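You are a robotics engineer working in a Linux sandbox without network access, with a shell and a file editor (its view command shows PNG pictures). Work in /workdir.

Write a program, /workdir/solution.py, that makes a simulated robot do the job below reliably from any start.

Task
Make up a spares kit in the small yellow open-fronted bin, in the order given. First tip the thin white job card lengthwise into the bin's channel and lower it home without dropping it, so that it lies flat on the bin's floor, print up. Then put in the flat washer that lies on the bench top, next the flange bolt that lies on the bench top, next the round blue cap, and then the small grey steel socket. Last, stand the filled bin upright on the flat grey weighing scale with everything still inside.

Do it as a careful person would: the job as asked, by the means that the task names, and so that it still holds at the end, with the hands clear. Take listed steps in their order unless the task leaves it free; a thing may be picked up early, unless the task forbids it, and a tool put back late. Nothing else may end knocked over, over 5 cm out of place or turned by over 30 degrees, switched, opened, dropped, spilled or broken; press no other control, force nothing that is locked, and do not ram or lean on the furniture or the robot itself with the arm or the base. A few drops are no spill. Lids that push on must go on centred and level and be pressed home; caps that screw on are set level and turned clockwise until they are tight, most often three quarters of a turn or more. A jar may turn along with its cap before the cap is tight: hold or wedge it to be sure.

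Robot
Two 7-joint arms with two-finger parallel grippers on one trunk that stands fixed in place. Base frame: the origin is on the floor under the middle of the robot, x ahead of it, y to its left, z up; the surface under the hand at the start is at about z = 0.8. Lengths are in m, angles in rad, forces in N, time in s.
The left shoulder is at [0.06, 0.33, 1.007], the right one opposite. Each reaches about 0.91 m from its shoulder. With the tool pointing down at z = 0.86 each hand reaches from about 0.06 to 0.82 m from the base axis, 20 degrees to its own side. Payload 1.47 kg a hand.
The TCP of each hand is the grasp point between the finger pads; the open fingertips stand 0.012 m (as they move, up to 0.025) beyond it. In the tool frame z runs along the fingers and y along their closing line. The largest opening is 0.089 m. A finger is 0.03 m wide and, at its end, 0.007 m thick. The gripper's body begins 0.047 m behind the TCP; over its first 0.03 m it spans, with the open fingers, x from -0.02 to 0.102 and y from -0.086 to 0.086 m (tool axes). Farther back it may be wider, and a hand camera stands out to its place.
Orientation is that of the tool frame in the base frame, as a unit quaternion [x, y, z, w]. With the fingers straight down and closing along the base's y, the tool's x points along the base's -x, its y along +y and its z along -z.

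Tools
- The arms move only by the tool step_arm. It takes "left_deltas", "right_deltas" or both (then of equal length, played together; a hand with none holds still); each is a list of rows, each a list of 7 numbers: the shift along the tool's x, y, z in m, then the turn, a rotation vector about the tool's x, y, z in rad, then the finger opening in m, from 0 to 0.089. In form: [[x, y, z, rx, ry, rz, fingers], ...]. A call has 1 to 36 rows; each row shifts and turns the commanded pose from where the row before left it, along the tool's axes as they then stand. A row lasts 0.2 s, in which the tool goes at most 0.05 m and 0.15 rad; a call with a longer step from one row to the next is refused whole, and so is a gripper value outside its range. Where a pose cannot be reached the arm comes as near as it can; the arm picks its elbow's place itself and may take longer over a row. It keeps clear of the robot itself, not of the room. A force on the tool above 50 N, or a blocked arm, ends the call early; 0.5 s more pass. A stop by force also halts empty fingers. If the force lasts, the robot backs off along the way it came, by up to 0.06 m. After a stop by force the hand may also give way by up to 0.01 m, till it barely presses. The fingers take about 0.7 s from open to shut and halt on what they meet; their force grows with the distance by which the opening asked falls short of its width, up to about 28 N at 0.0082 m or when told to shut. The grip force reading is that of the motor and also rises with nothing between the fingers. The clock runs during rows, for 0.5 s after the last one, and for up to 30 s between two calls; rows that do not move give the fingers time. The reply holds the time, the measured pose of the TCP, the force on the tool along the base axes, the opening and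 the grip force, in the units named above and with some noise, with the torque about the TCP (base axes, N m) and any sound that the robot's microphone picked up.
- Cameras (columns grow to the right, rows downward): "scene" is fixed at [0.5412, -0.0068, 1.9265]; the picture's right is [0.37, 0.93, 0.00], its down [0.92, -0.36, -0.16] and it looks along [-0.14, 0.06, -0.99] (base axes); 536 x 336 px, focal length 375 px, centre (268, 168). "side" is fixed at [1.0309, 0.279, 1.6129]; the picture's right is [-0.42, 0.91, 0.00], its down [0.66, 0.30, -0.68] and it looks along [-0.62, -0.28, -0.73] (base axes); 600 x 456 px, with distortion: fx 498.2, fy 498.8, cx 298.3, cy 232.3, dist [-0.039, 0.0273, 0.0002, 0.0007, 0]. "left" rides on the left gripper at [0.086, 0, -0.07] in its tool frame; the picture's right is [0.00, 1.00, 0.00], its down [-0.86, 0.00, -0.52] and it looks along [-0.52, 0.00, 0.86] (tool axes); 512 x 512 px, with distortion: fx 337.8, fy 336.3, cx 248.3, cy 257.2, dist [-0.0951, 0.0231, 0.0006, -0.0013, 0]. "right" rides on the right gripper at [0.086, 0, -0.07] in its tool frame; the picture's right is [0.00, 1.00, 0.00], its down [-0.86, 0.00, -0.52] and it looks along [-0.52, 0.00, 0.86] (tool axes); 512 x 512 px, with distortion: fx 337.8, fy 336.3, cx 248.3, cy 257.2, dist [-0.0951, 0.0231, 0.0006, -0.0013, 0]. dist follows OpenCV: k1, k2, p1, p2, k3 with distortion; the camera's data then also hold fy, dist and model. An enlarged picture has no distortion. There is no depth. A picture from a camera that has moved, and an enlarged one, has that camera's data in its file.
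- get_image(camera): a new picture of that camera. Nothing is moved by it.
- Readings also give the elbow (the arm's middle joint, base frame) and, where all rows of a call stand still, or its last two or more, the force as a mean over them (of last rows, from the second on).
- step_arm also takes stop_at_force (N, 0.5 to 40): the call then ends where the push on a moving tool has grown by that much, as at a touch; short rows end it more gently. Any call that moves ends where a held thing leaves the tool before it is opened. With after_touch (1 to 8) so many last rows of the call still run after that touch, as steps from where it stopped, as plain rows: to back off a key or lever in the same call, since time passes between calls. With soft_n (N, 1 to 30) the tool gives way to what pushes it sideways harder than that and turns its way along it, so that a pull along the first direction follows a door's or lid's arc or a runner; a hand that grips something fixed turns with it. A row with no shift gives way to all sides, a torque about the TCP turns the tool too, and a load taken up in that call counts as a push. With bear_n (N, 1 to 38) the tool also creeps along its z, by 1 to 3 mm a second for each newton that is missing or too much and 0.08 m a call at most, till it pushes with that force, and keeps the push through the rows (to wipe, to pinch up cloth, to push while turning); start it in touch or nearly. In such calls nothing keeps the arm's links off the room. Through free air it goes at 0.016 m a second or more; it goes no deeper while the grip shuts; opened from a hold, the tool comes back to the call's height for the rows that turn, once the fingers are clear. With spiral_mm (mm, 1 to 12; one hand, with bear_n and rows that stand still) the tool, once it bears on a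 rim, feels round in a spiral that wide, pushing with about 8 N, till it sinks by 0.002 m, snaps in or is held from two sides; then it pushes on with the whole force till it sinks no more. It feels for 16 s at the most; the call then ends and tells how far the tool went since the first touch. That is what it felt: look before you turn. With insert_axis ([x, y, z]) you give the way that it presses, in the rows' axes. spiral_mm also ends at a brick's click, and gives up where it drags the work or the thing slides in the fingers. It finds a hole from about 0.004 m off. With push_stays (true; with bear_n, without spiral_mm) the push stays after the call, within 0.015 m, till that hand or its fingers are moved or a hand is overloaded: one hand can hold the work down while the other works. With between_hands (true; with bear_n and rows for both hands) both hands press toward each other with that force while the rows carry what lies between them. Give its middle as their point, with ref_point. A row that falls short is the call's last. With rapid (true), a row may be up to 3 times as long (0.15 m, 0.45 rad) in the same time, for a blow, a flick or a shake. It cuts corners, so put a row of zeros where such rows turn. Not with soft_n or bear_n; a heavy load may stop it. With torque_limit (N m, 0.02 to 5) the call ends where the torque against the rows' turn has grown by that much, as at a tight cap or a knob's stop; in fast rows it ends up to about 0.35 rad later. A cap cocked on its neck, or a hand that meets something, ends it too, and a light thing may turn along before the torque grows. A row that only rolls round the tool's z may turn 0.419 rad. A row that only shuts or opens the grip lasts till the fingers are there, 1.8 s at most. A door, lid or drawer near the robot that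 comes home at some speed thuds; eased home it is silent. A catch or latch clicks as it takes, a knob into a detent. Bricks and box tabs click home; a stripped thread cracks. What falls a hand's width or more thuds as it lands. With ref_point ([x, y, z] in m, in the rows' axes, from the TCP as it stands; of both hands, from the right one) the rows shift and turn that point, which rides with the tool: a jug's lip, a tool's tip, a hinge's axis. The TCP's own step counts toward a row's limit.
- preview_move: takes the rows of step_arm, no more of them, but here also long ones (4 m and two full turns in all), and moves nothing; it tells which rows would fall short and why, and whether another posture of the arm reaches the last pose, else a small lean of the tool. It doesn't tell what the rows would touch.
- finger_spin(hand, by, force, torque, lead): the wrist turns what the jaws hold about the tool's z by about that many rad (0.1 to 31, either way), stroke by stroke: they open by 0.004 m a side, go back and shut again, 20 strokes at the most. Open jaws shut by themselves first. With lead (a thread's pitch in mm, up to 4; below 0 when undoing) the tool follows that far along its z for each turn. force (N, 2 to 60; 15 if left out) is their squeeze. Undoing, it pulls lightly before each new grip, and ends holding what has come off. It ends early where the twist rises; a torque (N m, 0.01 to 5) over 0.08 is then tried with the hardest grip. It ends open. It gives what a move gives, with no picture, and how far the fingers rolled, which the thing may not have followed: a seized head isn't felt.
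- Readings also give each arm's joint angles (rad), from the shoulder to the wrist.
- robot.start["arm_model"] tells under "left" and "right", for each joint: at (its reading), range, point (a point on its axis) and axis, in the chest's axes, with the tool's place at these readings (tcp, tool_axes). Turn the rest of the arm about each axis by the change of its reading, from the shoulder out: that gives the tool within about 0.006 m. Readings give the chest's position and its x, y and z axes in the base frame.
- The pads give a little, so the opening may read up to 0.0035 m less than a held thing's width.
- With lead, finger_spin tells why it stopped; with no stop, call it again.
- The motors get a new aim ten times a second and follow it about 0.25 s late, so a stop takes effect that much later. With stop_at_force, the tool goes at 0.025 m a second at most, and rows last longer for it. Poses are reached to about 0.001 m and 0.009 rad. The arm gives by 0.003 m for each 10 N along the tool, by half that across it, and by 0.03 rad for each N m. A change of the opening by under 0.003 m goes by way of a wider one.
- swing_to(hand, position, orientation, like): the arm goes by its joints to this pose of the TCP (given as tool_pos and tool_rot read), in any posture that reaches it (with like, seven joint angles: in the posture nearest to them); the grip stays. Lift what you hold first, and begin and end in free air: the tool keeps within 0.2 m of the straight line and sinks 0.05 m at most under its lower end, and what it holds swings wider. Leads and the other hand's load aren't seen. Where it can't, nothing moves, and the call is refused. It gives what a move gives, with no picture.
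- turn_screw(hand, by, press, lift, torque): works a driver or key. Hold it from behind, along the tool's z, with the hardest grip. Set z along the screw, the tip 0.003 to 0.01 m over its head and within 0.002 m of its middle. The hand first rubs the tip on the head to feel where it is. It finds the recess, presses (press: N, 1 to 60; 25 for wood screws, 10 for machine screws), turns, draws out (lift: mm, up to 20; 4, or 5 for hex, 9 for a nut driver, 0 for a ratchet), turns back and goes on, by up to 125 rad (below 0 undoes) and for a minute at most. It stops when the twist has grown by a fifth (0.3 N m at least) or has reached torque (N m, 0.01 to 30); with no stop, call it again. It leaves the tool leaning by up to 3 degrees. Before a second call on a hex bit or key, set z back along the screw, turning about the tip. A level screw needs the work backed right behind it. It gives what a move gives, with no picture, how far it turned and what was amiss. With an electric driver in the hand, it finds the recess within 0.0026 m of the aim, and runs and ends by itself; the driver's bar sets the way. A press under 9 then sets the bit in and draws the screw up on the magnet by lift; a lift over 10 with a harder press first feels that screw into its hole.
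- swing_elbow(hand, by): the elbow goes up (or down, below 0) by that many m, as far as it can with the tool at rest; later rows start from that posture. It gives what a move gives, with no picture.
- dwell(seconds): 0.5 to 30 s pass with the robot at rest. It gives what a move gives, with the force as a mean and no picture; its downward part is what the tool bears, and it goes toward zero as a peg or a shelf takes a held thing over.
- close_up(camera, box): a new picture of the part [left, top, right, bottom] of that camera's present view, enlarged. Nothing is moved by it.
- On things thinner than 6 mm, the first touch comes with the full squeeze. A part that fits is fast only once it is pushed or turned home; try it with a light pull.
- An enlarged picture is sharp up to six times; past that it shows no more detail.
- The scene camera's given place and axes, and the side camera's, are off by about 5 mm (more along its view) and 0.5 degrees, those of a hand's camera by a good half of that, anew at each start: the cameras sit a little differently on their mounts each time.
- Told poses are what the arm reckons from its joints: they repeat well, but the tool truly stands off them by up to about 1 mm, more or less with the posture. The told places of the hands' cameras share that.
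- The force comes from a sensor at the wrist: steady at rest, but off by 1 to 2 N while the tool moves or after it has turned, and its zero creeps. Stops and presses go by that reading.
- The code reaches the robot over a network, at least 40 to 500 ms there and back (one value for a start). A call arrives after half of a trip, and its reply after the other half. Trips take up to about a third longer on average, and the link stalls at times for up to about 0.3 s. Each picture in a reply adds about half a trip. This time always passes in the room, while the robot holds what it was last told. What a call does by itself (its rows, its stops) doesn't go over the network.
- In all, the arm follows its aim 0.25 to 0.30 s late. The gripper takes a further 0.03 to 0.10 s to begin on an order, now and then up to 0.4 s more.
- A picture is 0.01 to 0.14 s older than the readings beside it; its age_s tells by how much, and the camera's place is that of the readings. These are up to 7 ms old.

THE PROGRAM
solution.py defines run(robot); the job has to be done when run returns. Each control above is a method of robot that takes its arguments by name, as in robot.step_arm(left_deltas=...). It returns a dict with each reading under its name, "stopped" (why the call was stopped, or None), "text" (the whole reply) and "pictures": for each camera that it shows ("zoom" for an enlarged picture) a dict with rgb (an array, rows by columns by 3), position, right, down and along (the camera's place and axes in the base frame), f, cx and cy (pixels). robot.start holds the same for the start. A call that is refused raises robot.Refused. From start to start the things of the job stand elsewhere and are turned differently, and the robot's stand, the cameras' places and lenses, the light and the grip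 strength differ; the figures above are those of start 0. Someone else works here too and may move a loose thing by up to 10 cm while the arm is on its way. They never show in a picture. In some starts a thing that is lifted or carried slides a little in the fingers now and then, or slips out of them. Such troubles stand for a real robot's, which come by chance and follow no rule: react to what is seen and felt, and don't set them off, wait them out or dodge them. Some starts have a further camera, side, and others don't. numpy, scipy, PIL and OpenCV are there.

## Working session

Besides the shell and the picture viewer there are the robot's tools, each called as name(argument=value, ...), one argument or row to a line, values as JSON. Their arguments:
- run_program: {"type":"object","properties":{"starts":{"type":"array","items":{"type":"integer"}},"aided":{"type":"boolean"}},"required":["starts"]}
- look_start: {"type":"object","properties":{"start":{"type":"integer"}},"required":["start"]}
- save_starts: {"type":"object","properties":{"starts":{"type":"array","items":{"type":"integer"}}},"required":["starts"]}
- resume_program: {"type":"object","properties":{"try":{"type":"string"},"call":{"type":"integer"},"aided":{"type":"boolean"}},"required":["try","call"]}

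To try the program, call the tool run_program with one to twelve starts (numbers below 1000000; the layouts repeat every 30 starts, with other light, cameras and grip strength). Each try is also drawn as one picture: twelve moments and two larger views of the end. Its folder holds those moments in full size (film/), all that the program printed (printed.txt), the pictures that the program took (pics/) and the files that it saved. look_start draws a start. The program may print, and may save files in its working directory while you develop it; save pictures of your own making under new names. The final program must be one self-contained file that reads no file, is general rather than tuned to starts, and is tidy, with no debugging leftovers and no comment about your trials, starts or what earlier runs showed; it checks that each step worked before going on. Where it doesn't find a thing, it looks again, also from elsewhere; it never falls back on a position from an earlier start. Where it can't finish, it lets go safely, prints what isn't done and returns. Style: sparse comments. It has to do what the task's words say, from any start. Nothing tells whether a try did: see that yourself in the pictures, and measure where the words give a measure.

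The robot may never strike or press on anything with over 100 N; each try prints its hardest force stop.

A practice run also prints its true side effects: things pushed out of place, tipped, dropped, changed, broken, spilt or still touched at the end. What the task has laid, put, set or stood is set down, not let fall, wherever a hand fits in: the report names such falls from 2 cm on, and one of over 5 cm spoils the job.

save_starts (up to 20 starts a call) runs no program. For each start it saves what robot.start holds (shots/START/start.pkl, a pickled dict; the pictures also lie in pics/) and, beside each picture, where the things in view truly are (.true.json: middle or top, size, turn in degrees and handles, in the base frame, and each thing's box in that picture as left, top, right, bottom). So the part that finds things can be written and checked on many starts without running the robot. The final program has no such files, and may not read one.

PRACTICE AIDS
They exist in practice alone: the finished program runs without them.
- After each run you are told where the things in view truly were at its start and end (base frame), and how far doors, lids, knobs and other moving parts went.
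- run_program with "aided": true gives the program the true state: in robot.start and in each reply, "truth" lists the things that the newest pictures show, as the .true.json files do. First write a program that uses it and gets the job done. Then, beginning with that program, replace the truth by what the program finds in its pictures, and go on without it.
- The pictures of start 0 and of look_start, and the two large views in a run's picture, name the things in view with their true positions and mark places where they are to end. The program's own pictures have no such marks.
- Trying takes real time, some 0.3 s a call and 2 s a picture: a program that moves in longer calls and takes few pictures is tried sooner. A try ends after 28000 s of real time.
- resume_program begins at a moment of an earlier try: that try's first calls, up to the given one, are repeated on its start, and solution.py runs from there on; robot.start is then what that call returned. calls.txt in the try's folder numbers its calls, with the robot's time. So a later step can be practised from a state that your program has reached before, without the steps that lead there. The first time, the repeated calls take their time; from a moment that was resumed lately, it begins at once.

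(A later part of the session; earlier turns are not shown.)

```bash
cd /workdir; ls; wc -l src/*.py; cat build.sh; cat dev_tail.py
```

```text
__pycache__
base.py
build.sh
calib.pkl
data.py
dev_survey.py
dev_tail.py
e1.py
g.py
lib.py
m.py
montage.py
pics
runs
shots
show_truth.py
solution.py
src
start0
t1.py
t2.py
t3.py
v
  101 src/10_geometry.py
   79 src/20_kin.py
  125 src/30_arm.py
  152 src/40_view.py
  266 src/50_find.py
  102 src/60_room.py
  166 src/70_plan.py
  389 src/80_job.py
 1380 total
#!/bin/bash
cd /workdir
if [ "$1" = final ]; then cat src/*.py | grep -v '^ *debug(' > solution.py; else cat src/*.py dev_tail.py $1 > solution.py; fi
python3 -m py_compile solution.py


np.set_printoptions(precision=4, suppress=True, linewidth=200)
import pickle, traceback
_J = {}
def debug(*a):
    print(f"[{_J['job'].arms[0].readings['t']:.0f}]", *[np.round(x, 4) if isinstance(x, (float, np.floating, np.ndarray)) else x for x in a])
def _wrap(cls, name, show=lambda self, a, r: a):
    f = getattr(cls, name)
    def g(self, *a, **k):
        r = f(self, *a, **k)
        out = show(self, a, r)
        if out is not None: debug(name, *out)
        return r
    setattr(cls, name, g)
_init = Job.__init__
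def _i(self, robot):
    _init(self, robot); _J["job"] = self
Job.__init__ = _i
_wrap(Bench, "spot", lambda s, a, r: None if r and (len(a) < 3 or a[0] != "card") else (a[0], r, *s.last))
_wrap(Job, "drag_card", lambda s, a, r: (s.active.hand, a[1]))
_wrap(Job, "turn_card", lambda s, a, r: (s.active.hand, a[1], a[2], s.bench.poses["card"]))
_wrap(Job, "carry_bin", lambda s, a, r: (s.active.hand, s.bench.poses["bin"]))
_wrap(Arm, "swing", lambda s, a, r: (s.hand, a[0], s.read("joint angles")))
_wrap(Arm, "send", lambda s, a, r: (s.hand, r[:110], s.pose()[0]) if r and "as much as was asked" not in r else None)
```

```bash
cd /workdir; cat src/10_geometry.py src/20_kin.py src/30_arm.py src/40_view.py
```

```text
"""Make up the spares kit in the yellow bin and stand the bin on the scale."""
import itertools

import cv2
import numpy as np
from scipy import ndimage
from scipy.optimize import least_squares
from scipy.spatial.transform import Rotation

UP = np.array([0.0, 0.0, 1.0])
DOWN = np.diag([-1.0, 1.0, -1.0])
BENCH = 0.8
CLEAR = BENCH + 0.16
OPEN = 0.089
HANDS = ("left", "right")
CAMERA = np.array([0.086, 0.0, -0.07])

CARD_L, CARD_W = 0.127, 0.076
# The bin's own y runs from its open front to its back wall.
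BIN_HALF = np.array([0.0485, 0.0805])
BIN_FRONT, BIN_BACK = -0.075, 0.0765
BIN_FLOOR, BIN_LIP, BIN_RIM = 0.004, 0.036, 0.075
SCALE_HALF, SCALE_TOP = np.array([0.085, 0.110]), 0.018


class Failed(Exception):
    """A step of the job can't be done."""


class Retry(Exception):
    """This attempt at a step went wrong, but another may work."""


def unit(v):
    v = np.asarray(v, float)
    return v / np.linalg.norm(v, axis=-1, keepdims=True)


def wrap(angle, period=2 * np.pi):
    return (angle + period / 2) % period - period / 2


def turn(rotvec):
    return Rotation.from_rotvec(rotvec).as_matrix()


def rotvec(matrix):
    return Rotation.from_matrix(matrix).as_rotvec()


def rz(angle):
    c, s, zero = np.cos(angle), np.sin(angle), np.zeros_like(angle, float)
    return np.stack([c, -s, zero, s, c, zero, zero, zero, zero + 1], -1).reshape(*np.shape(angle), 3, 3)


def ramp(value, low, high):
    return np.clip((value - low) / (high - low), 0, 1).astype(np.float32)


def at(xy, height):
    """The point at this height over the bench."""
    return np.asarray(xy)[..., [0, 1, 1]] * [1, 1, 0] + UP * (BENCH + height)


def place(pose, points):
    """Points of a thing at a pose (x, y, yaw), given in its own frame; one pose, or one point, or many of both."""
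    pose, points = np.asarray(pose, float), np.asarray(points, float)
    origin = at(pose, 0.0).reshape(*pose.shape[:-1], *[1] * (points.ndim - 1), 3)
    return points @ np.swapaxes(rz(pose[..., 2]), -1, -2) + origin


def tool_frame(yaw, pitch=0.0):
    """Fingers down, the camera looking towards yaw; pitch swings the tips back under the camera."""
    return rz(yaw) @ turn([0.0, pitch, 0.0]) @ DOWN


def yaw_and_lean(rot):
    axis = np.cross(-UP, rot[:, 2])
    lean = axis / np.sinc(np.arccos(np.clip(-rot[2, 2], -1, 1)) / np.pi)
    upright = turn(-lean) @ rot
    return np.arctan2(-upright[1, 0], -upright[0, 0]), lean


def tip_reach(opening):
    """How far the fingertips stand beyond the TCP."""
    return float(np.interp(opening, [0, 0.015, 0.03, 0.045, 0.06, 0.07, 0.08, 0.089],
                           [0.0243, 0.0252, 0.0251, 0.0238, 0.0211, 0.0188, 0.0159, 0.0123]))




def hand_points(opening):
    """Points over the underside of the hand, in the tool frame."""
    tip, half = tip_reach(opening), opening / 2
    finger = [(0, 0), (0.007, 0), (0.013, 0.008), (0.02, 0.036), (0.033, 0.046), (0.046, 0.054)]
    points = [(x, side * (half + y), tip - z) for x in (-0.015, -0.005, 0.005, 0.015) for side in (-1, 1) for y, z in finger]
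    points += [(x, y, -0.047) for x in (-0.022, 0.022) for y in (-0.05, -0.025, 0, 0.025, 0.05)]
    points += [(x, y, -0.05) for x in (0.05, 0.075, 0.102) for y in (-0.022, 0, 0.022)]
    points += [(-0.062, y, -0.075) for y in (-0.025, 0, 0.025)]
    points += [(0.06 * np.cos(a), 0.06 * np.sin(a), z) for a in np.arange(8) * np.pi / 4 for z in (-0.11, -0.17)]
    return np.array(points)
class Kinematics:
    """One arm's joints, for batches of poses."""

    def __init__(self, start, hand):
        model = start["arm_model"][hand]
        chest = np.array(start["chest axes"], float).T
        origin = np.array(start["chest position"], float)
        self.zero = np.array(model["at"], float)
        self.low, self.high = np.array(model["range"], float).T
        self.points = np.array(model["point"]) @ chest.T + origin
        self.axes = unit(np.array(model["axis"]) @ chest.T)
        self.tcp = chest @ np.array(model["tcp"]) + origin
        self.tool = Rotation.from_matrix(chest @ np.array(model["tool_axes"]).T).as_matrix()
        self.cross = np.array([np.cross(np.eye(3), a) for a in self.axes])
        self.side = np.sign(self.points[0, 1])

    def forward(self, q):
        rot = np.tile(np.eye(3), (len(q), 1, 1))
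        shift = np.zeros((len(q), 3))
        points, axes = np.empty((2, len(q), 7, 3))
        for j, k in enumerate(self.cross):
            points[:, j] = rot @ self.points[j] + shift
            axes[:, j] = rot @ self.axes[j]
            a = (q[:, j] - self.zero[j])[:, None, None]
            rot = rot @ (np.eye(3) + np.sin(a) * k + (1 - np.cos(a)) * (k @ k))
            shift = points[:, j] - rot @ self.points[j]
        return rot @ self.tcp + shift, rot @ self.tool, points, axes

    def follow(self, q, pos, rot, rounds, relax=0.0):
        """Joints near q that reach the poses, and the miss. The last joint is left unbounded."""
        q = np.array(q, float)
        for i in range(rounds):
            p, r, points, axes = self.forward(q)
            miss = np.hstack([pos - p, 0.3 * rotvec(rot @ r.transpose(0, 2, 1))])
            jac = np.concatenate([np.cross(axes, p[:, None] - points), 0.3 * axes], 2)
            drift = np.zeros_like(q)
            if i < rounds - 4:
                drift[:, [2, 4]] = -relax * q[:, [2, 4]]
            wanted = miss - np.einsum("nji,nj->ni", jac, drift)
            square = jac.transpose(0, 2, 1) @ jac + 4e-4 * np.eye(6)
            step = drift + (jac @ np.linalg.solve(square, wanted[..., None]))[..., 0]
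            q += step / np.maximum(1, np.abs(step).max(1, keepdims=True) / 0.4)
            q[:, :6] = np.clip(q[:, :6], self.low[:6], self.high[:6])
        return q, np.linalg.norm(miss, axis=1)

    def natural(self, pos, rot):
        """Elbow-up joints for the poses, and the miss."""
        wrist = pos - 0.24 * rot[:, :, 2] - self.points[0]
        q = np.tile([0.0, 0.0, 0.0, 1.6, 0.0, 1.6, 0.0], (len(pos), 1))
        ahead = self.forward(q[:1])[0][0] - self.points[0]
        bearing = np.arctan2(wrist[:, 1], wrist[:, 0]) - np.arctan2(ahead[1], ahead[0])
        q[:, 0] = wrap(bearing * self.axes[0, 2])
        _, r, _, axes = self.forward(q)
        q[:, 6] = np.einsum("ni,ni->n", rotvec(rot @ r.transpose(0, 2, 1)), axes[:, 6])
        q, miss = self.follow(q, pos, rot, 30, relax=0.15)
        q[:, 6] = wrap(q[:, 6])
        return q, miss

    def strain(self, pos, rot):
        """0 for easy poses, a few near the joints' limits, 100 out of reach."""
        pos, shape = np.reshape(pos, (-1, 3)), np.shape(pos)[:-1]
        rot = np.broadcast_to(rot, (*shape, 3, 3)).reshape(-1, 3, 3)
        wrist = pos - 0.247 * rot[:, :, 2]
        cost = np.full(len(pos), 100.0)
        near = np.linalg.norm(wrist - self.points[0], axis=1) < 0.73
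        if near.any():
            q, miss = self.natural(pos[near], rot[near])
            slack = np.minimum(q - self.low, self.high - q)
            posts = np.array([[0.0, 0.0], self.points[0, :2] * [1, -1], self.points[0, :2]])
            body = np.stack([pos, wrist, pos + rot @ CAMERA], 1)[near, :, None, :2]
            cost[near] = (100 * (miss > 0.002) + 4 * ramp(q[:, 3], 0.85, 0.35) + 2 * ramp(slack[:, 6], 0.35, 0.0)
                          + 4 * ramp(slack[:, :6], 0.3, 0.0).sum(1)
                          + 8 * ramp(np.linalg.norm(body - posts, axis=-1).min((1, 2)), 0.19, 0.12))
        return cost.reshape(shape)

    def stretch(self, xy):
        """A quick guess at the strain of working there with the fingers down."""
        radius = np.linalg.norm(xy[..., :2] - self.points[0, :2], axis=-1)
        return 100 * (ramp(radius, 0.25, 0.19) ** 2 + ramp(radius, 0.68, 0.76) ** 2)


class Arm:
    """Moves one arm; `readings` is shared by both."""

    def __init__(self, robot, readings, hand):
        self.robot, self.readings, self.hand = robot, readings, hand
        self.joints = Kinematics(robot.start, hand)
        self.side = self.joints.side
        self.opening = OPEN
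        self.held = None
        self.mount = np.zeros(6)

    def read(self, name):
        return np.array(self.readings[f"{self.hand}_{name}"], float)

    def pose(self):
        return self.read("tool_pos"), Rotation.from_quat(self.read("tool_rot")).as_matrix()

    def send(self, rows, **options):
        reply = self.robot.step_arm(**{f"{self.hand}_deltas": rows}, **options)
        self.readings.update(reply)
        self.opening = rows[-1][6]
        if self.held and self.read("grip_width") < self.held:
            self.held = None
            raise Retry("it slipped out of the fingers")
        return reply["stopped"]

    def still(self, count):
        return [[0.0] * 6 + [self.opening]] * count

    def rows(self, poses, step, spin):
        here, frame = self.pose()
        rows = []
        for pos, rot in poses:
            twist = rotvec(frame.T @ rot)
            count = int(max(np.linalg.norm(pos - here) / step, np.linalg.norm(twist) / spin)) + 1
            for i in range(count):
                shift = (frame @ turn(twist * i / count)).T @ (pos - here)
                rows.append([*(shift / count).tolist(), *(twist / count).tolist(), self.opening])
            here, frame = pos, rot
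        return rows

    def move(self, poses, step=0.04, spin=0.14, **options):
        """Go through the poses in straight lines; tells why it stopped early, if it did."""
        rows = self.rows(poses, step, spin)
        for i in range(0, len(rows), 36):
            stopped = self.send(rows[i:i + 36], **options)
            if stopped:
                return stopped
        return None

    def shift(self, by, step=0.02, **options):
        pos, rot = self.pose()
        return self.move([(pos + by, rot)], step, **options)

    def grip(self, opening, rows=1):
        self.held, self.opening = None, float(opening)
        self.send(self.still(rows))
        return float(self.read("grip_width"))

    def rise(self, height=CLEAR):
        for _ in range(3):
            if self.pose()[0][2] < height - 0.003:
                self.shift(UP * (height - self.pose()[0][2]))

    def lower(self, pos, rot, force=5.0, step=0.005):
        """Feel along a straight line; tells how far short of its end something was met."""
        met = self.move([(pos, rot)], step, stop_at_force=force)
        return float(np.linalg.norm(self.pose()[0] - pos)) if met else 0.0

    def route(self, pos, rot, height):
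        """Poses up, across at this TCP height and down, turning the way the wrist allows."""
        here, frame = self.pose()
        start, end = [np.array([*p[:2], max(p[2], height)]) for p in (here, pos)]
        (yaw0, lean0), (yaw1, lean1) = yaw_and_lean(frame), yaw_and_lean(rot)
        shoulder = self.joints.points[0, :2]
        keep_off = min(0.3, *(np.linalg.norm(p[:2] - shoulder) for p in (start, end)))
        short = wrap(yaw1 - yaw0)
        routes = []
        for swing in (short, short - np.copysign(2 * np.pi, short)):
            count = int(max(np.linalg.norm(end - start) / 0.035,
                            (abs(swing) + np.linalg.norm(lean1 - lean0)) / 0.135)) + 1
            poses = [(start, frame)]
            for t in np.arange(1, count + 1) / count:
                point = start + t * (end - start)
                out = point[:2] - shoulder
                point[:2] = shoulder + unit(out) * max(np.linalg.norm(out), keep_off)
                poses.append((point, turn(lean0 + t * (lean1 - lean0)) @ tool_frame(yaw0 + t * swing)))
            q = self.read("joint angles")[None]
            for point, orientation in poses + [(pos, rot)]:
                q, _ = self.joints.follow(q, point[None], orientation[None], 3)
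            routes.append((abs(q[0, 6]), poses))
            if abs(q[0, 6]) < self.joints.high[6]:
                break
        return min(routes, key=lambda r: r[0])[1] + [(pos, rot)]

    def is_at(self, pos, rot):
        here, frame = self.pose()
        return np.linalg.norm(here - pos) < 0.005 and np.linalg.norm(rotvec(frame.T @ rot)) < 0.04

    def swing(self, pos, rot):
        like, _ = self.joints.natural(pos[None], rot[None])
        try:
            self.readings.update(self.robot.swing_to(
                hand=self.hand, position=pos.tolist(), orientation=Rotation.from_matrix(rot).as_quat().tolist(),
                like=np.clip(like[0], self.joints.low, self.joints.high).tolist()))
        except self.robot.Refused:
            pass

    def travel(self, pos, rot, height=CLEAR):
        for attempt in range(3):
            stopped = self.move(self.route(pos, rot, height))
            if self.is_at(pos, rot):
                return
            if not stopped and attempt == 0:
                self.rise(CLEAR + 0.08)
                self.swing(np.array([*pos[:2], max(pos[2], CLEAR + 0.08)]), rot)
            elif stopped:
                self.rise(max(height, min(self.pose()[0][2] + 0.05, CLEAR + 0.1)))
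        raise Retry(f"the {self.hand} hand can't get where it should")

    def look(self):
        picture = self.robot.get_image(camera=self.hand)["pictures"][self.hand]
        return View(picture, self.mount, self.pose(), float(self.read("grip_width")))


class Grid:
    """A patch of the bench as an array: rows along x, columns along y."""

    def __init__(self, low, high, cell):
        self.low, self.cell = np.array(low, float), cell
        self.shape = tuple(np.ceil((np.array(high) - self.low) / cell).astype(int))

    def xy(self, index):
        return self.low + self.cell * np.asarray(index, float)

    def index(self, xy):
        return (np.asarray(xy)[..., :2] - self.low) / self.cell

    def centres(self):
        return self.xy(np.moveaxis(np.indices(self.shape), 0, -1))

    def lookup(self, values, xy):
        i = np.clip(np.rint(self.index(xy)).astype(int), 0, np.array(self.shape) - 1)
        return values[i[..., 0], i[..., 1]]


def blur(image, sigma):
    return cv2.GaussianBlur(np.asarray(image, np.float32), (0, 0), sigma)


def disc(radius):
    return cv2.getStructuringElement(cv2.MORPH_ELLIPSE, (2 * radius + 1,) * 2)


class View:
    """An undistorted picture from a hand's camera."""
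    SIZE = 600

    def __init__(self, picture, mount, tool, opening):
        self.mount = mount
        self.origin = np.array(picture["position"], float)
        self.axes = Rotation.from_matrix(np.array([picture[k] for k in ("right", "down", "along")]).T).as_matrix()
        f, size = picture["f"], (self.SIZE,) * 2
        lens = np.array([[f, 0, picture["cx"]], [0, picture.get("fy", f), picture["cy"]], [0, 0, 1]])
        self.lens = np.array([[f, 0, self.SIZE / 2], [0, f, self.SIZE / 2], [0, 0, 1]])
        u, v = cv2.initUndistortRectifyMap(lens, np.array(picture.get("dist", [0.0] * 5), float), None,
                                           self.lens, size, cv2.CV_32FC1)
        rows, columns = picture["rgb"].shape[:2]
        rgb = cv2.remap(np.ascontiguousarray(picture["rgb"]), u, v, cv2.INTER_CUBIC, borderMode=cv2.BORDER_REPLICATE)
        self.log = np.log(rgb.astype(np.float32) + 12)
        valid = ((u > 1) & (u < columns - 2) & (v > 1) & (v < 0.9 * rows))
        self.valid = valid * (1 - self.cover(finger_outlines(opening) @ tool[1].T + tool[0]))
        self.tint = self.log - self.bench_colour()

    def bench_colour(self):
        """The commonest colour that is neither black nor strongly coloured."""
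        colours = blur(self.log, 2)[::6, ::6][self.valid[::6, ::6] > 0]
        red, green, blue = colours.T
        dull = colours[(np.ptp(colours, axis=1) < 0.45) & (green > 3.9) & (green > red - 0.02) & (green < 5.25)]
        return np.median(dull if len(dull) > 100 else colours, axis=0)

    def foreign(self):
        """How unlike the bare bench each pixel is, from 0 to 1."""
        tint = blur(self.tint, 1)
        light = tint.mean(2)
        colour = np.linalg.norm(tint - light[..., None], axis=2)
        return np.max([ramp(colour, 0.12, 0.22), ramp(light, 0.25, 0.45), ramp(-light, 0.45, 0.75)], axis=0)

    def matrix(self):
        axes = self.axes @ turn(self.mount[3:])
        return self.lens @ axes.T @ np.c_[np.eye(3), -self.position()]

    def position(self):
        return self.origin + self.axes @ self.mount[:3]

    def project(self, points):
        m = self.matrix()
        p = points @ m[:, :3].T + m[:, 3]
        return p[..., :2] / np.maximum(p[..., 2:], 1e-3)

    def cover(self, pieces):
        """The pixels that these convex pieces fill."""
        mask = np.zeros((self.SIZE,) * 2, np.float32)
        for pixels in self.project(np.asarray(pieces)):
            cv2.fillConvexPoly(mask, cv2.convexHull(np.clip(np.rint(pixels), -9999, 9999).astype(np.int32)), 1.0)
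        return mask

    def on_plane(self, pixels, height):
        rays = np.insert(pixels, 2, 1.0, axis=-1) @ np.linalg.inv(self.matrix()[:, :3]).T
        eye = self.position()
        return eye + rays * (BENCH + height - eye[2]) / rays[..., 2:]

    def top(self, image, grid, height=0.0):
        """The image as it lies on the level plane at this height."""
        plane = [[0, grid.cell, grid.low[0]], [grid.cell, 0, grid.low[1]], [0, 0, BENCH + height], [0, 0, 1]]
        return cv2.warpPerspective(image, self.matrix() @ plane, grid.shape[::-1],
                                   flags=cv2.INTER_LINEAR | cv2.WARP_INVERSE_MAP)


def finger_outlines(opening):
    """Generous corner points of both fingers in the tool frame."""
    tip = tip_reach(opening)
    section = [(-0.004, tip + 0.005), (0.012, tip + 0.005), (0.021, tip - 0.012), (0.052, -0.035), (-0.006, -0.035)]
    return np.array([[(x, side * (opening / 2 + y), z) for x in (-0.02, 0.02) for y, z in section] for side in (-1, 1)])


def calibrate(views, edge):
    """Correct the cameras' mounts until the bench's texture agrees between the pictures."""
    grid = Grid((edge + 0.01, -0.65), (edge + 0.55, 0.75), 0.00125)
    mounts = list({id(v.mount): v.mount for v in views}.values())
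    textures = []
    for view in views:
        bare = view.valid * (1 - cv2.dilate(cv2.morphologyEx(view.foreign(), cv2.MORPH_OPEN, disc(2)), disc(5)))
        light = view.tint.mean(2)
        detail = blur(light, 1.2) - blur(light * bare, 8) / (blur(bare, 8) + 1e-3)
        textures.append((np.clip(detail, -0.08, 0.08) * bare, bare))
    for reach in (14, 5):
        tops = [[v.top(image, grid) for image in pair] for v, pair in zip(views, textures)]
        links = []
        for a, b in itertools.combinations(range(len(views)), 2):
            cells = matching_patches(tops[a], tops[b], reach)
            if len(cells):
                pixels = [views[i].project(np.insert(grid.xy(c), 2, BENCH, axis=1)) for i, c in zip((a, b), cells)]
                links.append((views[a], views[b], *pixels))

        def gaps(values):
            for mount, part in zip(mounts, values.reshape(-1, 6)):
                mount[:] = part
            apart = [(a.on_plane(p, 0) - b.on_plane(q, 0))[:, :2].ravel() for a, b, p, q in links]
            return np.concatenate(apart + [0.03 * values])

        gaps(least_squares(gaps, np.concatenate(mounts), loss="cauchy", f_scale=0.0001 * reach, x_scale=0.01).x)


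def matching_patches(first, second, reach, half=24):
    """Cells of the first top view, and where the same texture lies in the second."""
    both = cv2.blur(first[1] * second[1], (2 * half + 1,) * 2)
    found, wide = [], half + reach
    for i, j in np.argwhere(both[wide:-wide:2 * half, wide:-wide:2 * half] > 0.8) * 2 * half + wide:
        score = cv2.matchTemplate(second[0][i - wide:i + wide + 1, j - wide:j + wide + 1],
                                  first[0][i - half:i + half + 1, j - half:j + half + 1], cv2.TM_CCOEFF_NORMED)
        peak = np.unravel_index(score.argmax(), score.shape)
        if score.max() > 0.45 and 0 < min(peak) and max(peak) < 2 * reach:
            found.append([(i, j), np.array([i, j]) + summit(score, peak) - reach])
    return np.array(found, float).transpose(1, 0, 2) if found else []


def summit(score, peak):
    """The place of a peak between the cells."""
    fine = np.array(peak, float)
    for axis, step in enumerate(np.eye(score.ndim, dtype=int)):
        if 0 < peak[axis] < score.shape[axis] - 1:
            before, middle, after = (score[tuple(peak + k * step)] for k in (-1, 0, 1))
            fine[axis] += np.clip(0.5 * (after - before) / (2 * middle - before - after + 1e-9), -1, 1)
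    return fine
```

```bash
cd /workdir; cat src/50_find.py src/60_room.py
```

```text
def whiteness(view):
    return ramp(view.tint.min(2), 0.2, 0.45)


def yellowness(view):
    red, green, blue = np.moveaxis(np.exp(view.tint), 2, 0)
    return ramp((red - blue) / (red + 0.5), 0.1, 0.7)


def blueness(view):
    return ramp(view.tint[..., 2] - view.tint[..., 0], 0.25, 0.65)


def mosaic(views, feature, grid, height):
    """The mean of a feature over all views of each cell."""
    total = sum(v.top(feature(v) * v.valid, grid, height) for v in views)
    return total / np.maximum(sum(v.top(v.valid, grid, height) for v in views), 0.5)


def edge_field(views, grid, height):
    """Edges on a level plane, as vectors of twice their angle, so that their sign doesn't count."""
    total, weight = np.zeros((*grid.shape, 2), np.float32), np.zeros(grid.shape, np.float32)
    for view in views:
        seen = cv2.erode(view.top(view.valid, grid, height), disc(2))
        if seen.any():
            top = view.top(blur(view.tint, 0.8), grid, height)
            gx, gy = (cv2.Sobel(top, cv2.CV_32F, 1 - i, i, scale=0.000125 / grid.cell) for i in (1, 0))
            field = np.stack([(gx * gx - gy * gy).mean(2), 2 * (gx * gy).mean(2)], 2)
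            total += field * (seen / ((gx * gx + gy * gy).mean(2) + 0.02 ** 2))[..., None]
            weight += seen
    return total / np.maximum(weight, 0.5)[..., None]


def box_distance(xy, half, corner=0.0):
    out = np.abs(xy) - np.array(half) + corner
    return np.linalg.norm(np.maximum(out, 0), axis=-1) + np.minimum(out.max(-1), 0) - corner


def stencil(shape, yaw, grid, reach):
    """The signed distance to a shape's outline, on cells around its middle."""
    steps = np.arange(-int(reach / grid.cell), int(reach / grid.cell) + 1) * grid.cell
    return shape(np.stack(np.meshgrid(steps, steps, indexing="ij"), -1) @ rz(yaw)[:2, :2])


def correlate(image, kernel):
    return cv2.filter2D(image, -1, kernel.astype(np.float32), borderType=cv2.BORDER_CONSTANT)


def area_score(image, distance, rim):
    inside, around = distance < 0, (distance > 0.001) & (distance < rim)
    return correlate(image, inside / inside.sum() - around / around.sum())


def edge_score(field, distance, grid):
    gx, gy = np.gradient(distance / grid.cell)
    line = np.exp(-(distance / grid.cell) ** 2)
    line /= line.sum()
    return correlate(field[..., 0], line * (gx * gx - gy * gy)) + correlate(field[..., 1], line * 2 * gx * gy)


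def best_match(score_at, yaws, grid, allowed):
    """The pose (x, y, yaw) that ranks highest, with the cells weighted by `allowed`, and its score."""
    matches = []
    for yaw in yaws:
        score = score_at(yaw)
        rank = np.where(allowed > 0, score * allowed, -1)
        peak = np.unravel_index(rank.argmax(), score.shape)
        matches.append((rank[peak], np.r_[grid.xy(summit(score, peak)), yaw], min(score[peak], 4 * rank[peak])))
    return max(matches, key=lambda m: m[0])[1:]


def fit_outline(views, feature, pieces, values, reaches=(12, 6, 3), hold=0.0):
    """Move a shape of convex pieces until its outline lies where the feature falls off.

    Gives the shape's new values and the share of its visible outline that was found."""
    images = [blur(feature(v), 0.7) for v in views]
    first = values = np.array(values, float)
    share = 0.0
    for reach in reaches:
        marks, count = [], 0
        for view, image in zip(views, images):
            start, end, points, found = outline_marks(view, image, pieces(values), reach)
            marks.append((view, start[found], end[found], points[found]))
            count += len(found)
        if sum(len(m[1]) for m in marks) < 12:
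            return values, 0.0

        def gaps(trial):
            out, corners = [], pieces(trial).reshape(-1, 3)
            for view, start, end, points in marks:
                pixels = view.project(corners)
                along, off = unit(pixels[end] - pixels[start]), points - pixels[start]
                out.append(along[:, 0] * off[:, 1] - along[:, 1] * off[:, 0])
            return np.concatenate(out + [hold * (trial - first)])

        values = least_squares(gaps, values, loss="cauchy", f_scale=reach / 4, x_scale=0.01).x
        share = np.count_nonzero(np.abs(gaps(values)[:-len(values)]) < 1.5) / count
    return values, share


def outline_marks(view, image, pieces, reach):
    """Along the visible outline: the corners of each point's side, the nearby edge, and whether there is one."""
    pixels = view.project(pieces).reshape(-1, 2)
    sides = []
    for piece in np.arange(len(pixels)).reshape(len(pieces), -1):
        hull = piece[cv2.convexHull(pixels[piece].astype(np.float32), returnPoints=False).ravel()]
        for a, b in zip(hull, np.roll(hull, -1)):
            count = int(min(np.linalg.norm(pixels[b] - pixels[a]) / 5, 150))
            sides += [(a, b, (i + 0.5) / count) for i in range(count)]
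    start, end, part = np.array(sides).reshape(-1, 3).T
    start, end = start.astype(int), end.astype(int)
    outward = unit(pixels[end] - pixels[start])[:, ::-1] * [1, -1]
    points = pixels[start] + part[:, None] * (pixels[end] - pixels[start])
    steps = np.arange(-reach - 1.5, reach + 2, 0.5)
    probes = (points[:, None] + steps[:, None] * outward[:, None]).T[::-1]
    seen = ndimage.map_coordinates(view.valid, probes, order=0).min(0, initial=1) > 0
    seen &= ndimage.map_coordinates(view.cover(pieces), (points + 2 * outward).T[::-1], order=0) == 0
    profile = ndimage.map_coordinates(image, probes[..., seen], order=1)
    fall = (profile[:-6] - profile[6:]) * (1 - 0.3 * np.abs(steps[3:-3, None]) / reach)
    weight = np.maximum(fall - 0.7 * fall.max(0), 0) * (np.abs(np.arange(len(fall))[:, None] - fall.argmax(0)) < 5)
    offset = steps[3:-3] @ weight / (weight.sum(0) + 1e-9)
    return start[seen], end[seen], points[seen] + offset[:, None] * outward[seen], fall.max(0) > 0.15


def find_edge(views):
    """The x of the bench's front edge."""
    grid = Grid((0.1, -0.35), (0.7, 0.6), 0.001)

    def bench_side(view):
        return np.maximum(view.foreign(), ramp(view.tint[..., 0] - view.tint[..., 1], 0.05, 0.12))

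    share = np.median(mosaic([v for v in views if v.position()[0] > 0.4], bench_side, grid, 0.0), axis=1)
    fall = np.convolve(share, np.r_[-np.ones(20), 0, np.ones(20)] / 20, "same")
    fall[:21] = fall[-21:] = 0
    if fall.max() < 0.4:
        raise Failed("the bench's edge can't be seen")
    return float(grid.xy(fall.argmax())[0])


def rectangle(half, height=0.0):
    return np.array([(x * half[0], y * half[1], height) for x, y in ((-1, -1), (1, -1), (1, 1), (-1, 1))])


def prism(profile, left, right):
    """A side profile of the bin, drawn out from x = left to right."""
    return [(x, y, z) for x in (left, right) for y, z in profile]


CARD_CORNERS = rectangle((CARD_L / 2, CARD_W / 2))[None]
BIN_PROFILE = [(0.0848, 0.074), (-0.064, 0.074), (-0.083, 0.036), (-0.074, 0.003), (0.0795, 0.003)]
BIN_PIECES = np.array([
    prism(BIN_PROFILE, -0.0532, -0.045), prism(BIN_PROFILE, 0.045, 0.0532),
    prism([(0.0848, 0.074), (0.0, 0.06), (-0.083, 0.035), (-0.074, 0.003), (0.0795, 0.003)], -0.051, 0.051)])
BIN_PIECES[..., 0] = np.clip(BIN_PIECES[..., 0], *np.outer([-1, 1], 0.051 + BIN_PIECES[..., 2] * 0.03).reshape(2, 3, -1))


def paper(view):
    return np.exp(view.tint[..., 2])


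def card_shape(xy):
    return box_distance(xy, (CARD_L / 2, CARD_W / 2))


def bin_shape(xy):
    return box_distance(xy, BIN_HALF + 0.005)


def scale_shape(xy):
    return box_distance(xy, SCALE_HALF - 0.001, 0.018)


def bolt_shape(xy):
    """A bolt along x, its head towards +x."""
    return np.minimum(box_distance(xy, (0.0245, 0.005)), box_distance(xy - [0.018, 0], (0.0065, 0.0095), 0.004))


def round_shape(radius):
    return lambda xy: np.linalg.norm(xy, axis=-1) - radius


SHAPES = {"card": (card_shape, 0.001), "bin": (bin_shape, BIN_RIM), "scale": (scale_shape, 0.021),
          "washer": (round_shape(0.014), 0.002), "bolt": (bolt_shape, 0.019),
          "cap": (round_shape(0.014), 0.016), "socket": (round_shape(0.0095), 0.028)}
RINGS = {"washer": (0.0135, 0.0053), "socket": (0.0093, 0.0066)}


def find_card(views, grid, allowed, edge):
    image = mosaic(views, whiteness, grid, 0.0)
    image[grid.centres()[..., 0] < edge + 0.003] = 0.4
    pose, score = best_match(lambda yaw: area_score(image, stencil(card_shape, yaw, grid, 0.09), 0.012),
                             np.radians(np.arange(-90, 90, 4)), grid, allowed)
    pose, share = fit_outline(views, paper, lambda p: place(p, CARD_CORNERS), pose, (8, 5, 3))
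    return pose, score * ramp(share, 0.3, 0.6)


def fit_bin(views, pose, height=0.0, reaches=(20, 12, 6, 3)):
    return fit_outline(views, yellowness, lambda p: place(p, BIN_PIECES + height * UP), pose, reaches)


def find_bin(views, grid, allowed, last=None):
    image = mosaic(views, yellowness, grid, 0.055)
    pose, score = best_match(lambda yaw: area_score(image, stencil(bin_shape, yaw, grid, 0.125), 0.02),
                             np.radians(np.arange(0, 180, 6)), grid, allowed)
    fits = [fit_bin(views, pose + [0, 0, flip]) for flip in (0, np.pi)]
    pose, share = max(fits, key=lambda f: f[1] + (0 if last is None else 0.1 * np.cos(f[0][2] - last[2])))
    return pose, share * ramp(score, 0.1, 0.3)


def find_scale(views, grid, allowed):
    field = edge_field(views, grid, SCALE_TOP)
    return best_match(lambda yaw: edge_score(field, stencil(scale_shape, yaw, grid, 0.145), grid),
                      np.radians(np.arange(0, 180, 2)), grid, allowed)


def find_round(name, views, grid, allowed):
    if name == "cap":
        score = area_score(mosaic(views, blueness, grid, 0.011), stencil(round_shape(0.0145), 0, grid, 0.026), 0.01)
    else:
        field = edge_field(views, grid, SHAPES[name][1])
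        rim, hole = (edge_score(field, stencil(round_shape(r), 0, grid, 0.018), grid) for r in RINGS[name])
        score = 0.65 * rim + 0.35 * hole
    return best_match(lambda yaw: score, [0.0], grid, allowed)


def glitter(view):
    light = blur(view.tint.mean(2), 0.6)
    return np.clip(7 * blur(np.abs(light - blur(light, 2.5)), 1), 0, 1)


def shine(view):
    light = view.tint.mean(2)
    return ramp(blur(light, 1) - blur(light, 6), 0.0, 0.15)


def find_bolt(views, grid, allowed):
    """A patch of fine detail of the bolt's shape, with a bright ridge along it and calm beyond its ends."""
    detail, ridge = mosaic(views, glitter, grid, 0.008), mosaic(views, shine, grid, 0.009)

    def score_at(yaw):
        def part(centre, half):
            return stencil(lambda xy: box_distance(xy - centre, half), yaw, grid, 0.042)

        def mean(image, distance):
            return correlate(image, (distance < 0) / np.count_nonzero(distance < 0))

        beyond = np.maximum(*(mean(detail, part((x, 0), (0.003, 0.012))) for x in (-0.034, 0.034)))
        core = part((-0.006, 0), (0.018, 0.003))
        return (area_score(detail, stencil(bolt_shape, yaw, grid, 0.042) - 0.0015, 0.008)
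                + 0.5 * area_score(ridge, core, 0.005) - 0.5 * beyond)

    pose, _ = best_match(score_at, np.radians(np.arange(0, 360, 15)), grid, allowed)
    close = np.linalg.norm(grid.centres() - pose[:2], axis=-1) < 0.01
    return best_match(score_at, pose[2] + np.radians(np.arange(-10, 11, 2.5)), grid, allowed * close)


def clutter_heights(views, grid):
    """How high things may stand on each cell, given where the pictures show bare bench."""
    bare = [v.valid * (cv2.morphologyEx(v.foreign(), cv2.MORPH_CLOSE, disc(3)) < 0.4) for v in views]
    solid, heights = np.ones(grid.shape, bool), np.zeros(grid.shape, np.float32)
    for level in np.arange(0.004, 0.2, 0.01):
        solid &= np.max([v.top(b, grid, level) for v, b in zip(views, bare)], axis=0) < 0.7
        heights[solid] = level + 0.008
    return heights


PARTS = ("washer", "bolt", "cap", "socket")
# The least score that counts as a sighting.
SIGHTING = {"card": 0.5, "bin": 0.6, "scale": 0.4, "washer": 0.5, "bolt": 0.6, "cap": 0.5, "socket": 0.48}


class Bench:
    """Where things are on the bench."""
    LEVELS = np.array([0, 4, 8, 12, 16, 21, 28, 36, 46, 56, 66, 75, 85, 100, 125, 150, 175, 205]) / 1000

    def __init__(self, views):
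        self.edge = find_edge(views)
        self.grid = Grid((0.05, -0.8), (1.0, 0.9), 0.002)
        self.cells = self.grid.centres()
        self.poses, self.clutter = {}, np.zeros(self.grid.shape, np.float32)

    def survey(self, views, names):
        """Find these things anew, and how high everything else stands."""
        heights = clutter_heights(views, self.grid) * (self.cells[..., 0] > self.edge + 0.01)
        for name in names:
            self.poses.pop(name, None)
        for name in sorted(names, key=["bin", "scale", "card", "cap", "washer", "bolt", "socket"].index):
            if name in PARTS:
                self.clutter = self.large_patches(heights)
            self.spot(name, views)
        self.clutter = self.large_patches(heights)

    def large_patches(self, heights):
        for name in self.poses:
            heights = heights * (self.distance(name, self.cells) > 0.006)
        patches, _ = ndimage.label(cv2.morphologyEx(np.uint8(heights > 0), cv2.MORPH_OPEN, disc(3)))
        large = (np.bincount(patches.ravel()) * self.grid.cell ** 2 > 0.0009)[patches] & (patches > 0)
        return cv2.dilate(cv2.morphologyEx(heights * large, cv2.MORPH_CLOSE, disc(5)), disc(1))

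    def distance(self, name, xy, pose=None):
        pose = self.poses[name] if pose is None else pose
        return SHAPES[name][0]((xy[..., :2] - pose[:2]) @ rz(pose[2])[:2, :2])

    def spot(self, name, views, around=None, reach=0.125):
        """Look for a thing in the views, anywhere or around a point, and note its pose."""
        cell = {"card": 0.003, "bin": 0.003, "scale": 0.002, "bolt": 0.002}.get(name, 0.001)
        margin = 0.15 if name not in PARTS else 0.045
        if around is None:
            grid = Grid((self.edge - 0.06, -0.68), (self.edge + 0.55, 0.8), cell)
        else:
            grid = Grid(around[:2] - reach - margin, around[:2] + reach + margin, cell * (0.6 if name in PARTS else 1))
        cells = grid.centres()
        allowed = np.float32(cells[..., 0] > self.edge)
        if around is not None:
            allowed *= np.linalg.norm(cells - around[:2], axis=-1) < reach
        if name in PARTS:
            clear = cv2.distanceTransform(np.uint8(self.clutter < 0.015), cv2.DIST_L2, 5) * self.grid.cell
            allowed *= 0.5 + 0.5 * ramp(self.grid.lookup(clear, cells), 0.015, 0.045)
            for other in self.poses.keys() - {name, "card"}:
                allowed *= self.distance(other, cells) > 0.003
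        if name == "card":
            pose, score = find_card(views, grid, allowed, self.edge)
        elif name == "bin":
            pose, score = find_bin(views, grid, allowed, self.poses.get(name))
        elif name in ("scale", "bolt"):
            pose, score = (find_scale if name == "scale" else find_bolt)(views, grid, allowed)
        else:
            pose, score = find_round(name, views, grid, allowed)
        if score > SIGHTING[name]:
            self.poses[name] = pose
        self.last = pose, score
        return score > SIGHTING[name]

    def room(self, without=()):
        """A function from points to their level distance from whatever reaches up to them."""
        heights = self.clutter.copy()
        for name in self.poses.keys() - set(without):
            heights = np.maximum(heights, SHAPES[name][1] * (self.distance(name, self.cells) < 0))
        layers = []
        for level in self.LEVELS:
            solid = np.uint8(heights > level + 1e-4)
            inside, outside = (cv2.distanceTransform(mask, cv2.DIST_L2, 5) for mask in (solid, 1 - solid))
            layers.append(np.clip((outside - inside - 0.5) * self.grid.cell, -0.03, 0.05))
        layers = np.stack(layers, -1)

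        def gap(points):
            level = np.searchsorted(self.LEVELS, points[..., 2] - BENCH - 0.002) - 1
            i = np.clip(np.rint(self.grid.index(points)).astype(int), 0, np.array(self.grid.shape) - 1)
            return layers[i[..., 0], i[..., 1], np.maximum(level, 0)]

        return gap


def crowding(gap):
    """The cost of passing this close to something."""
    return np.interp(gap, [-0.03, -0.002, 0.003, 0.008, 0.02], [60, 20, 4, 0.8, 0])


def hand_crowding(room, pos, rot, opening):
    return crowding(room(hand_points(opening) @ np.swapaxes(rot, -1, -2) + pos[..., None, :]).min(-1))


def plate(half, height, spacing=0.019):
    """Points all over a rectangle."""
    xs, ys = (np.linspace(-h, h, int(2 * h / spacing) + 2) for h in half)
    return np.array([(x, y, height) for x in xs for y in ys])
```

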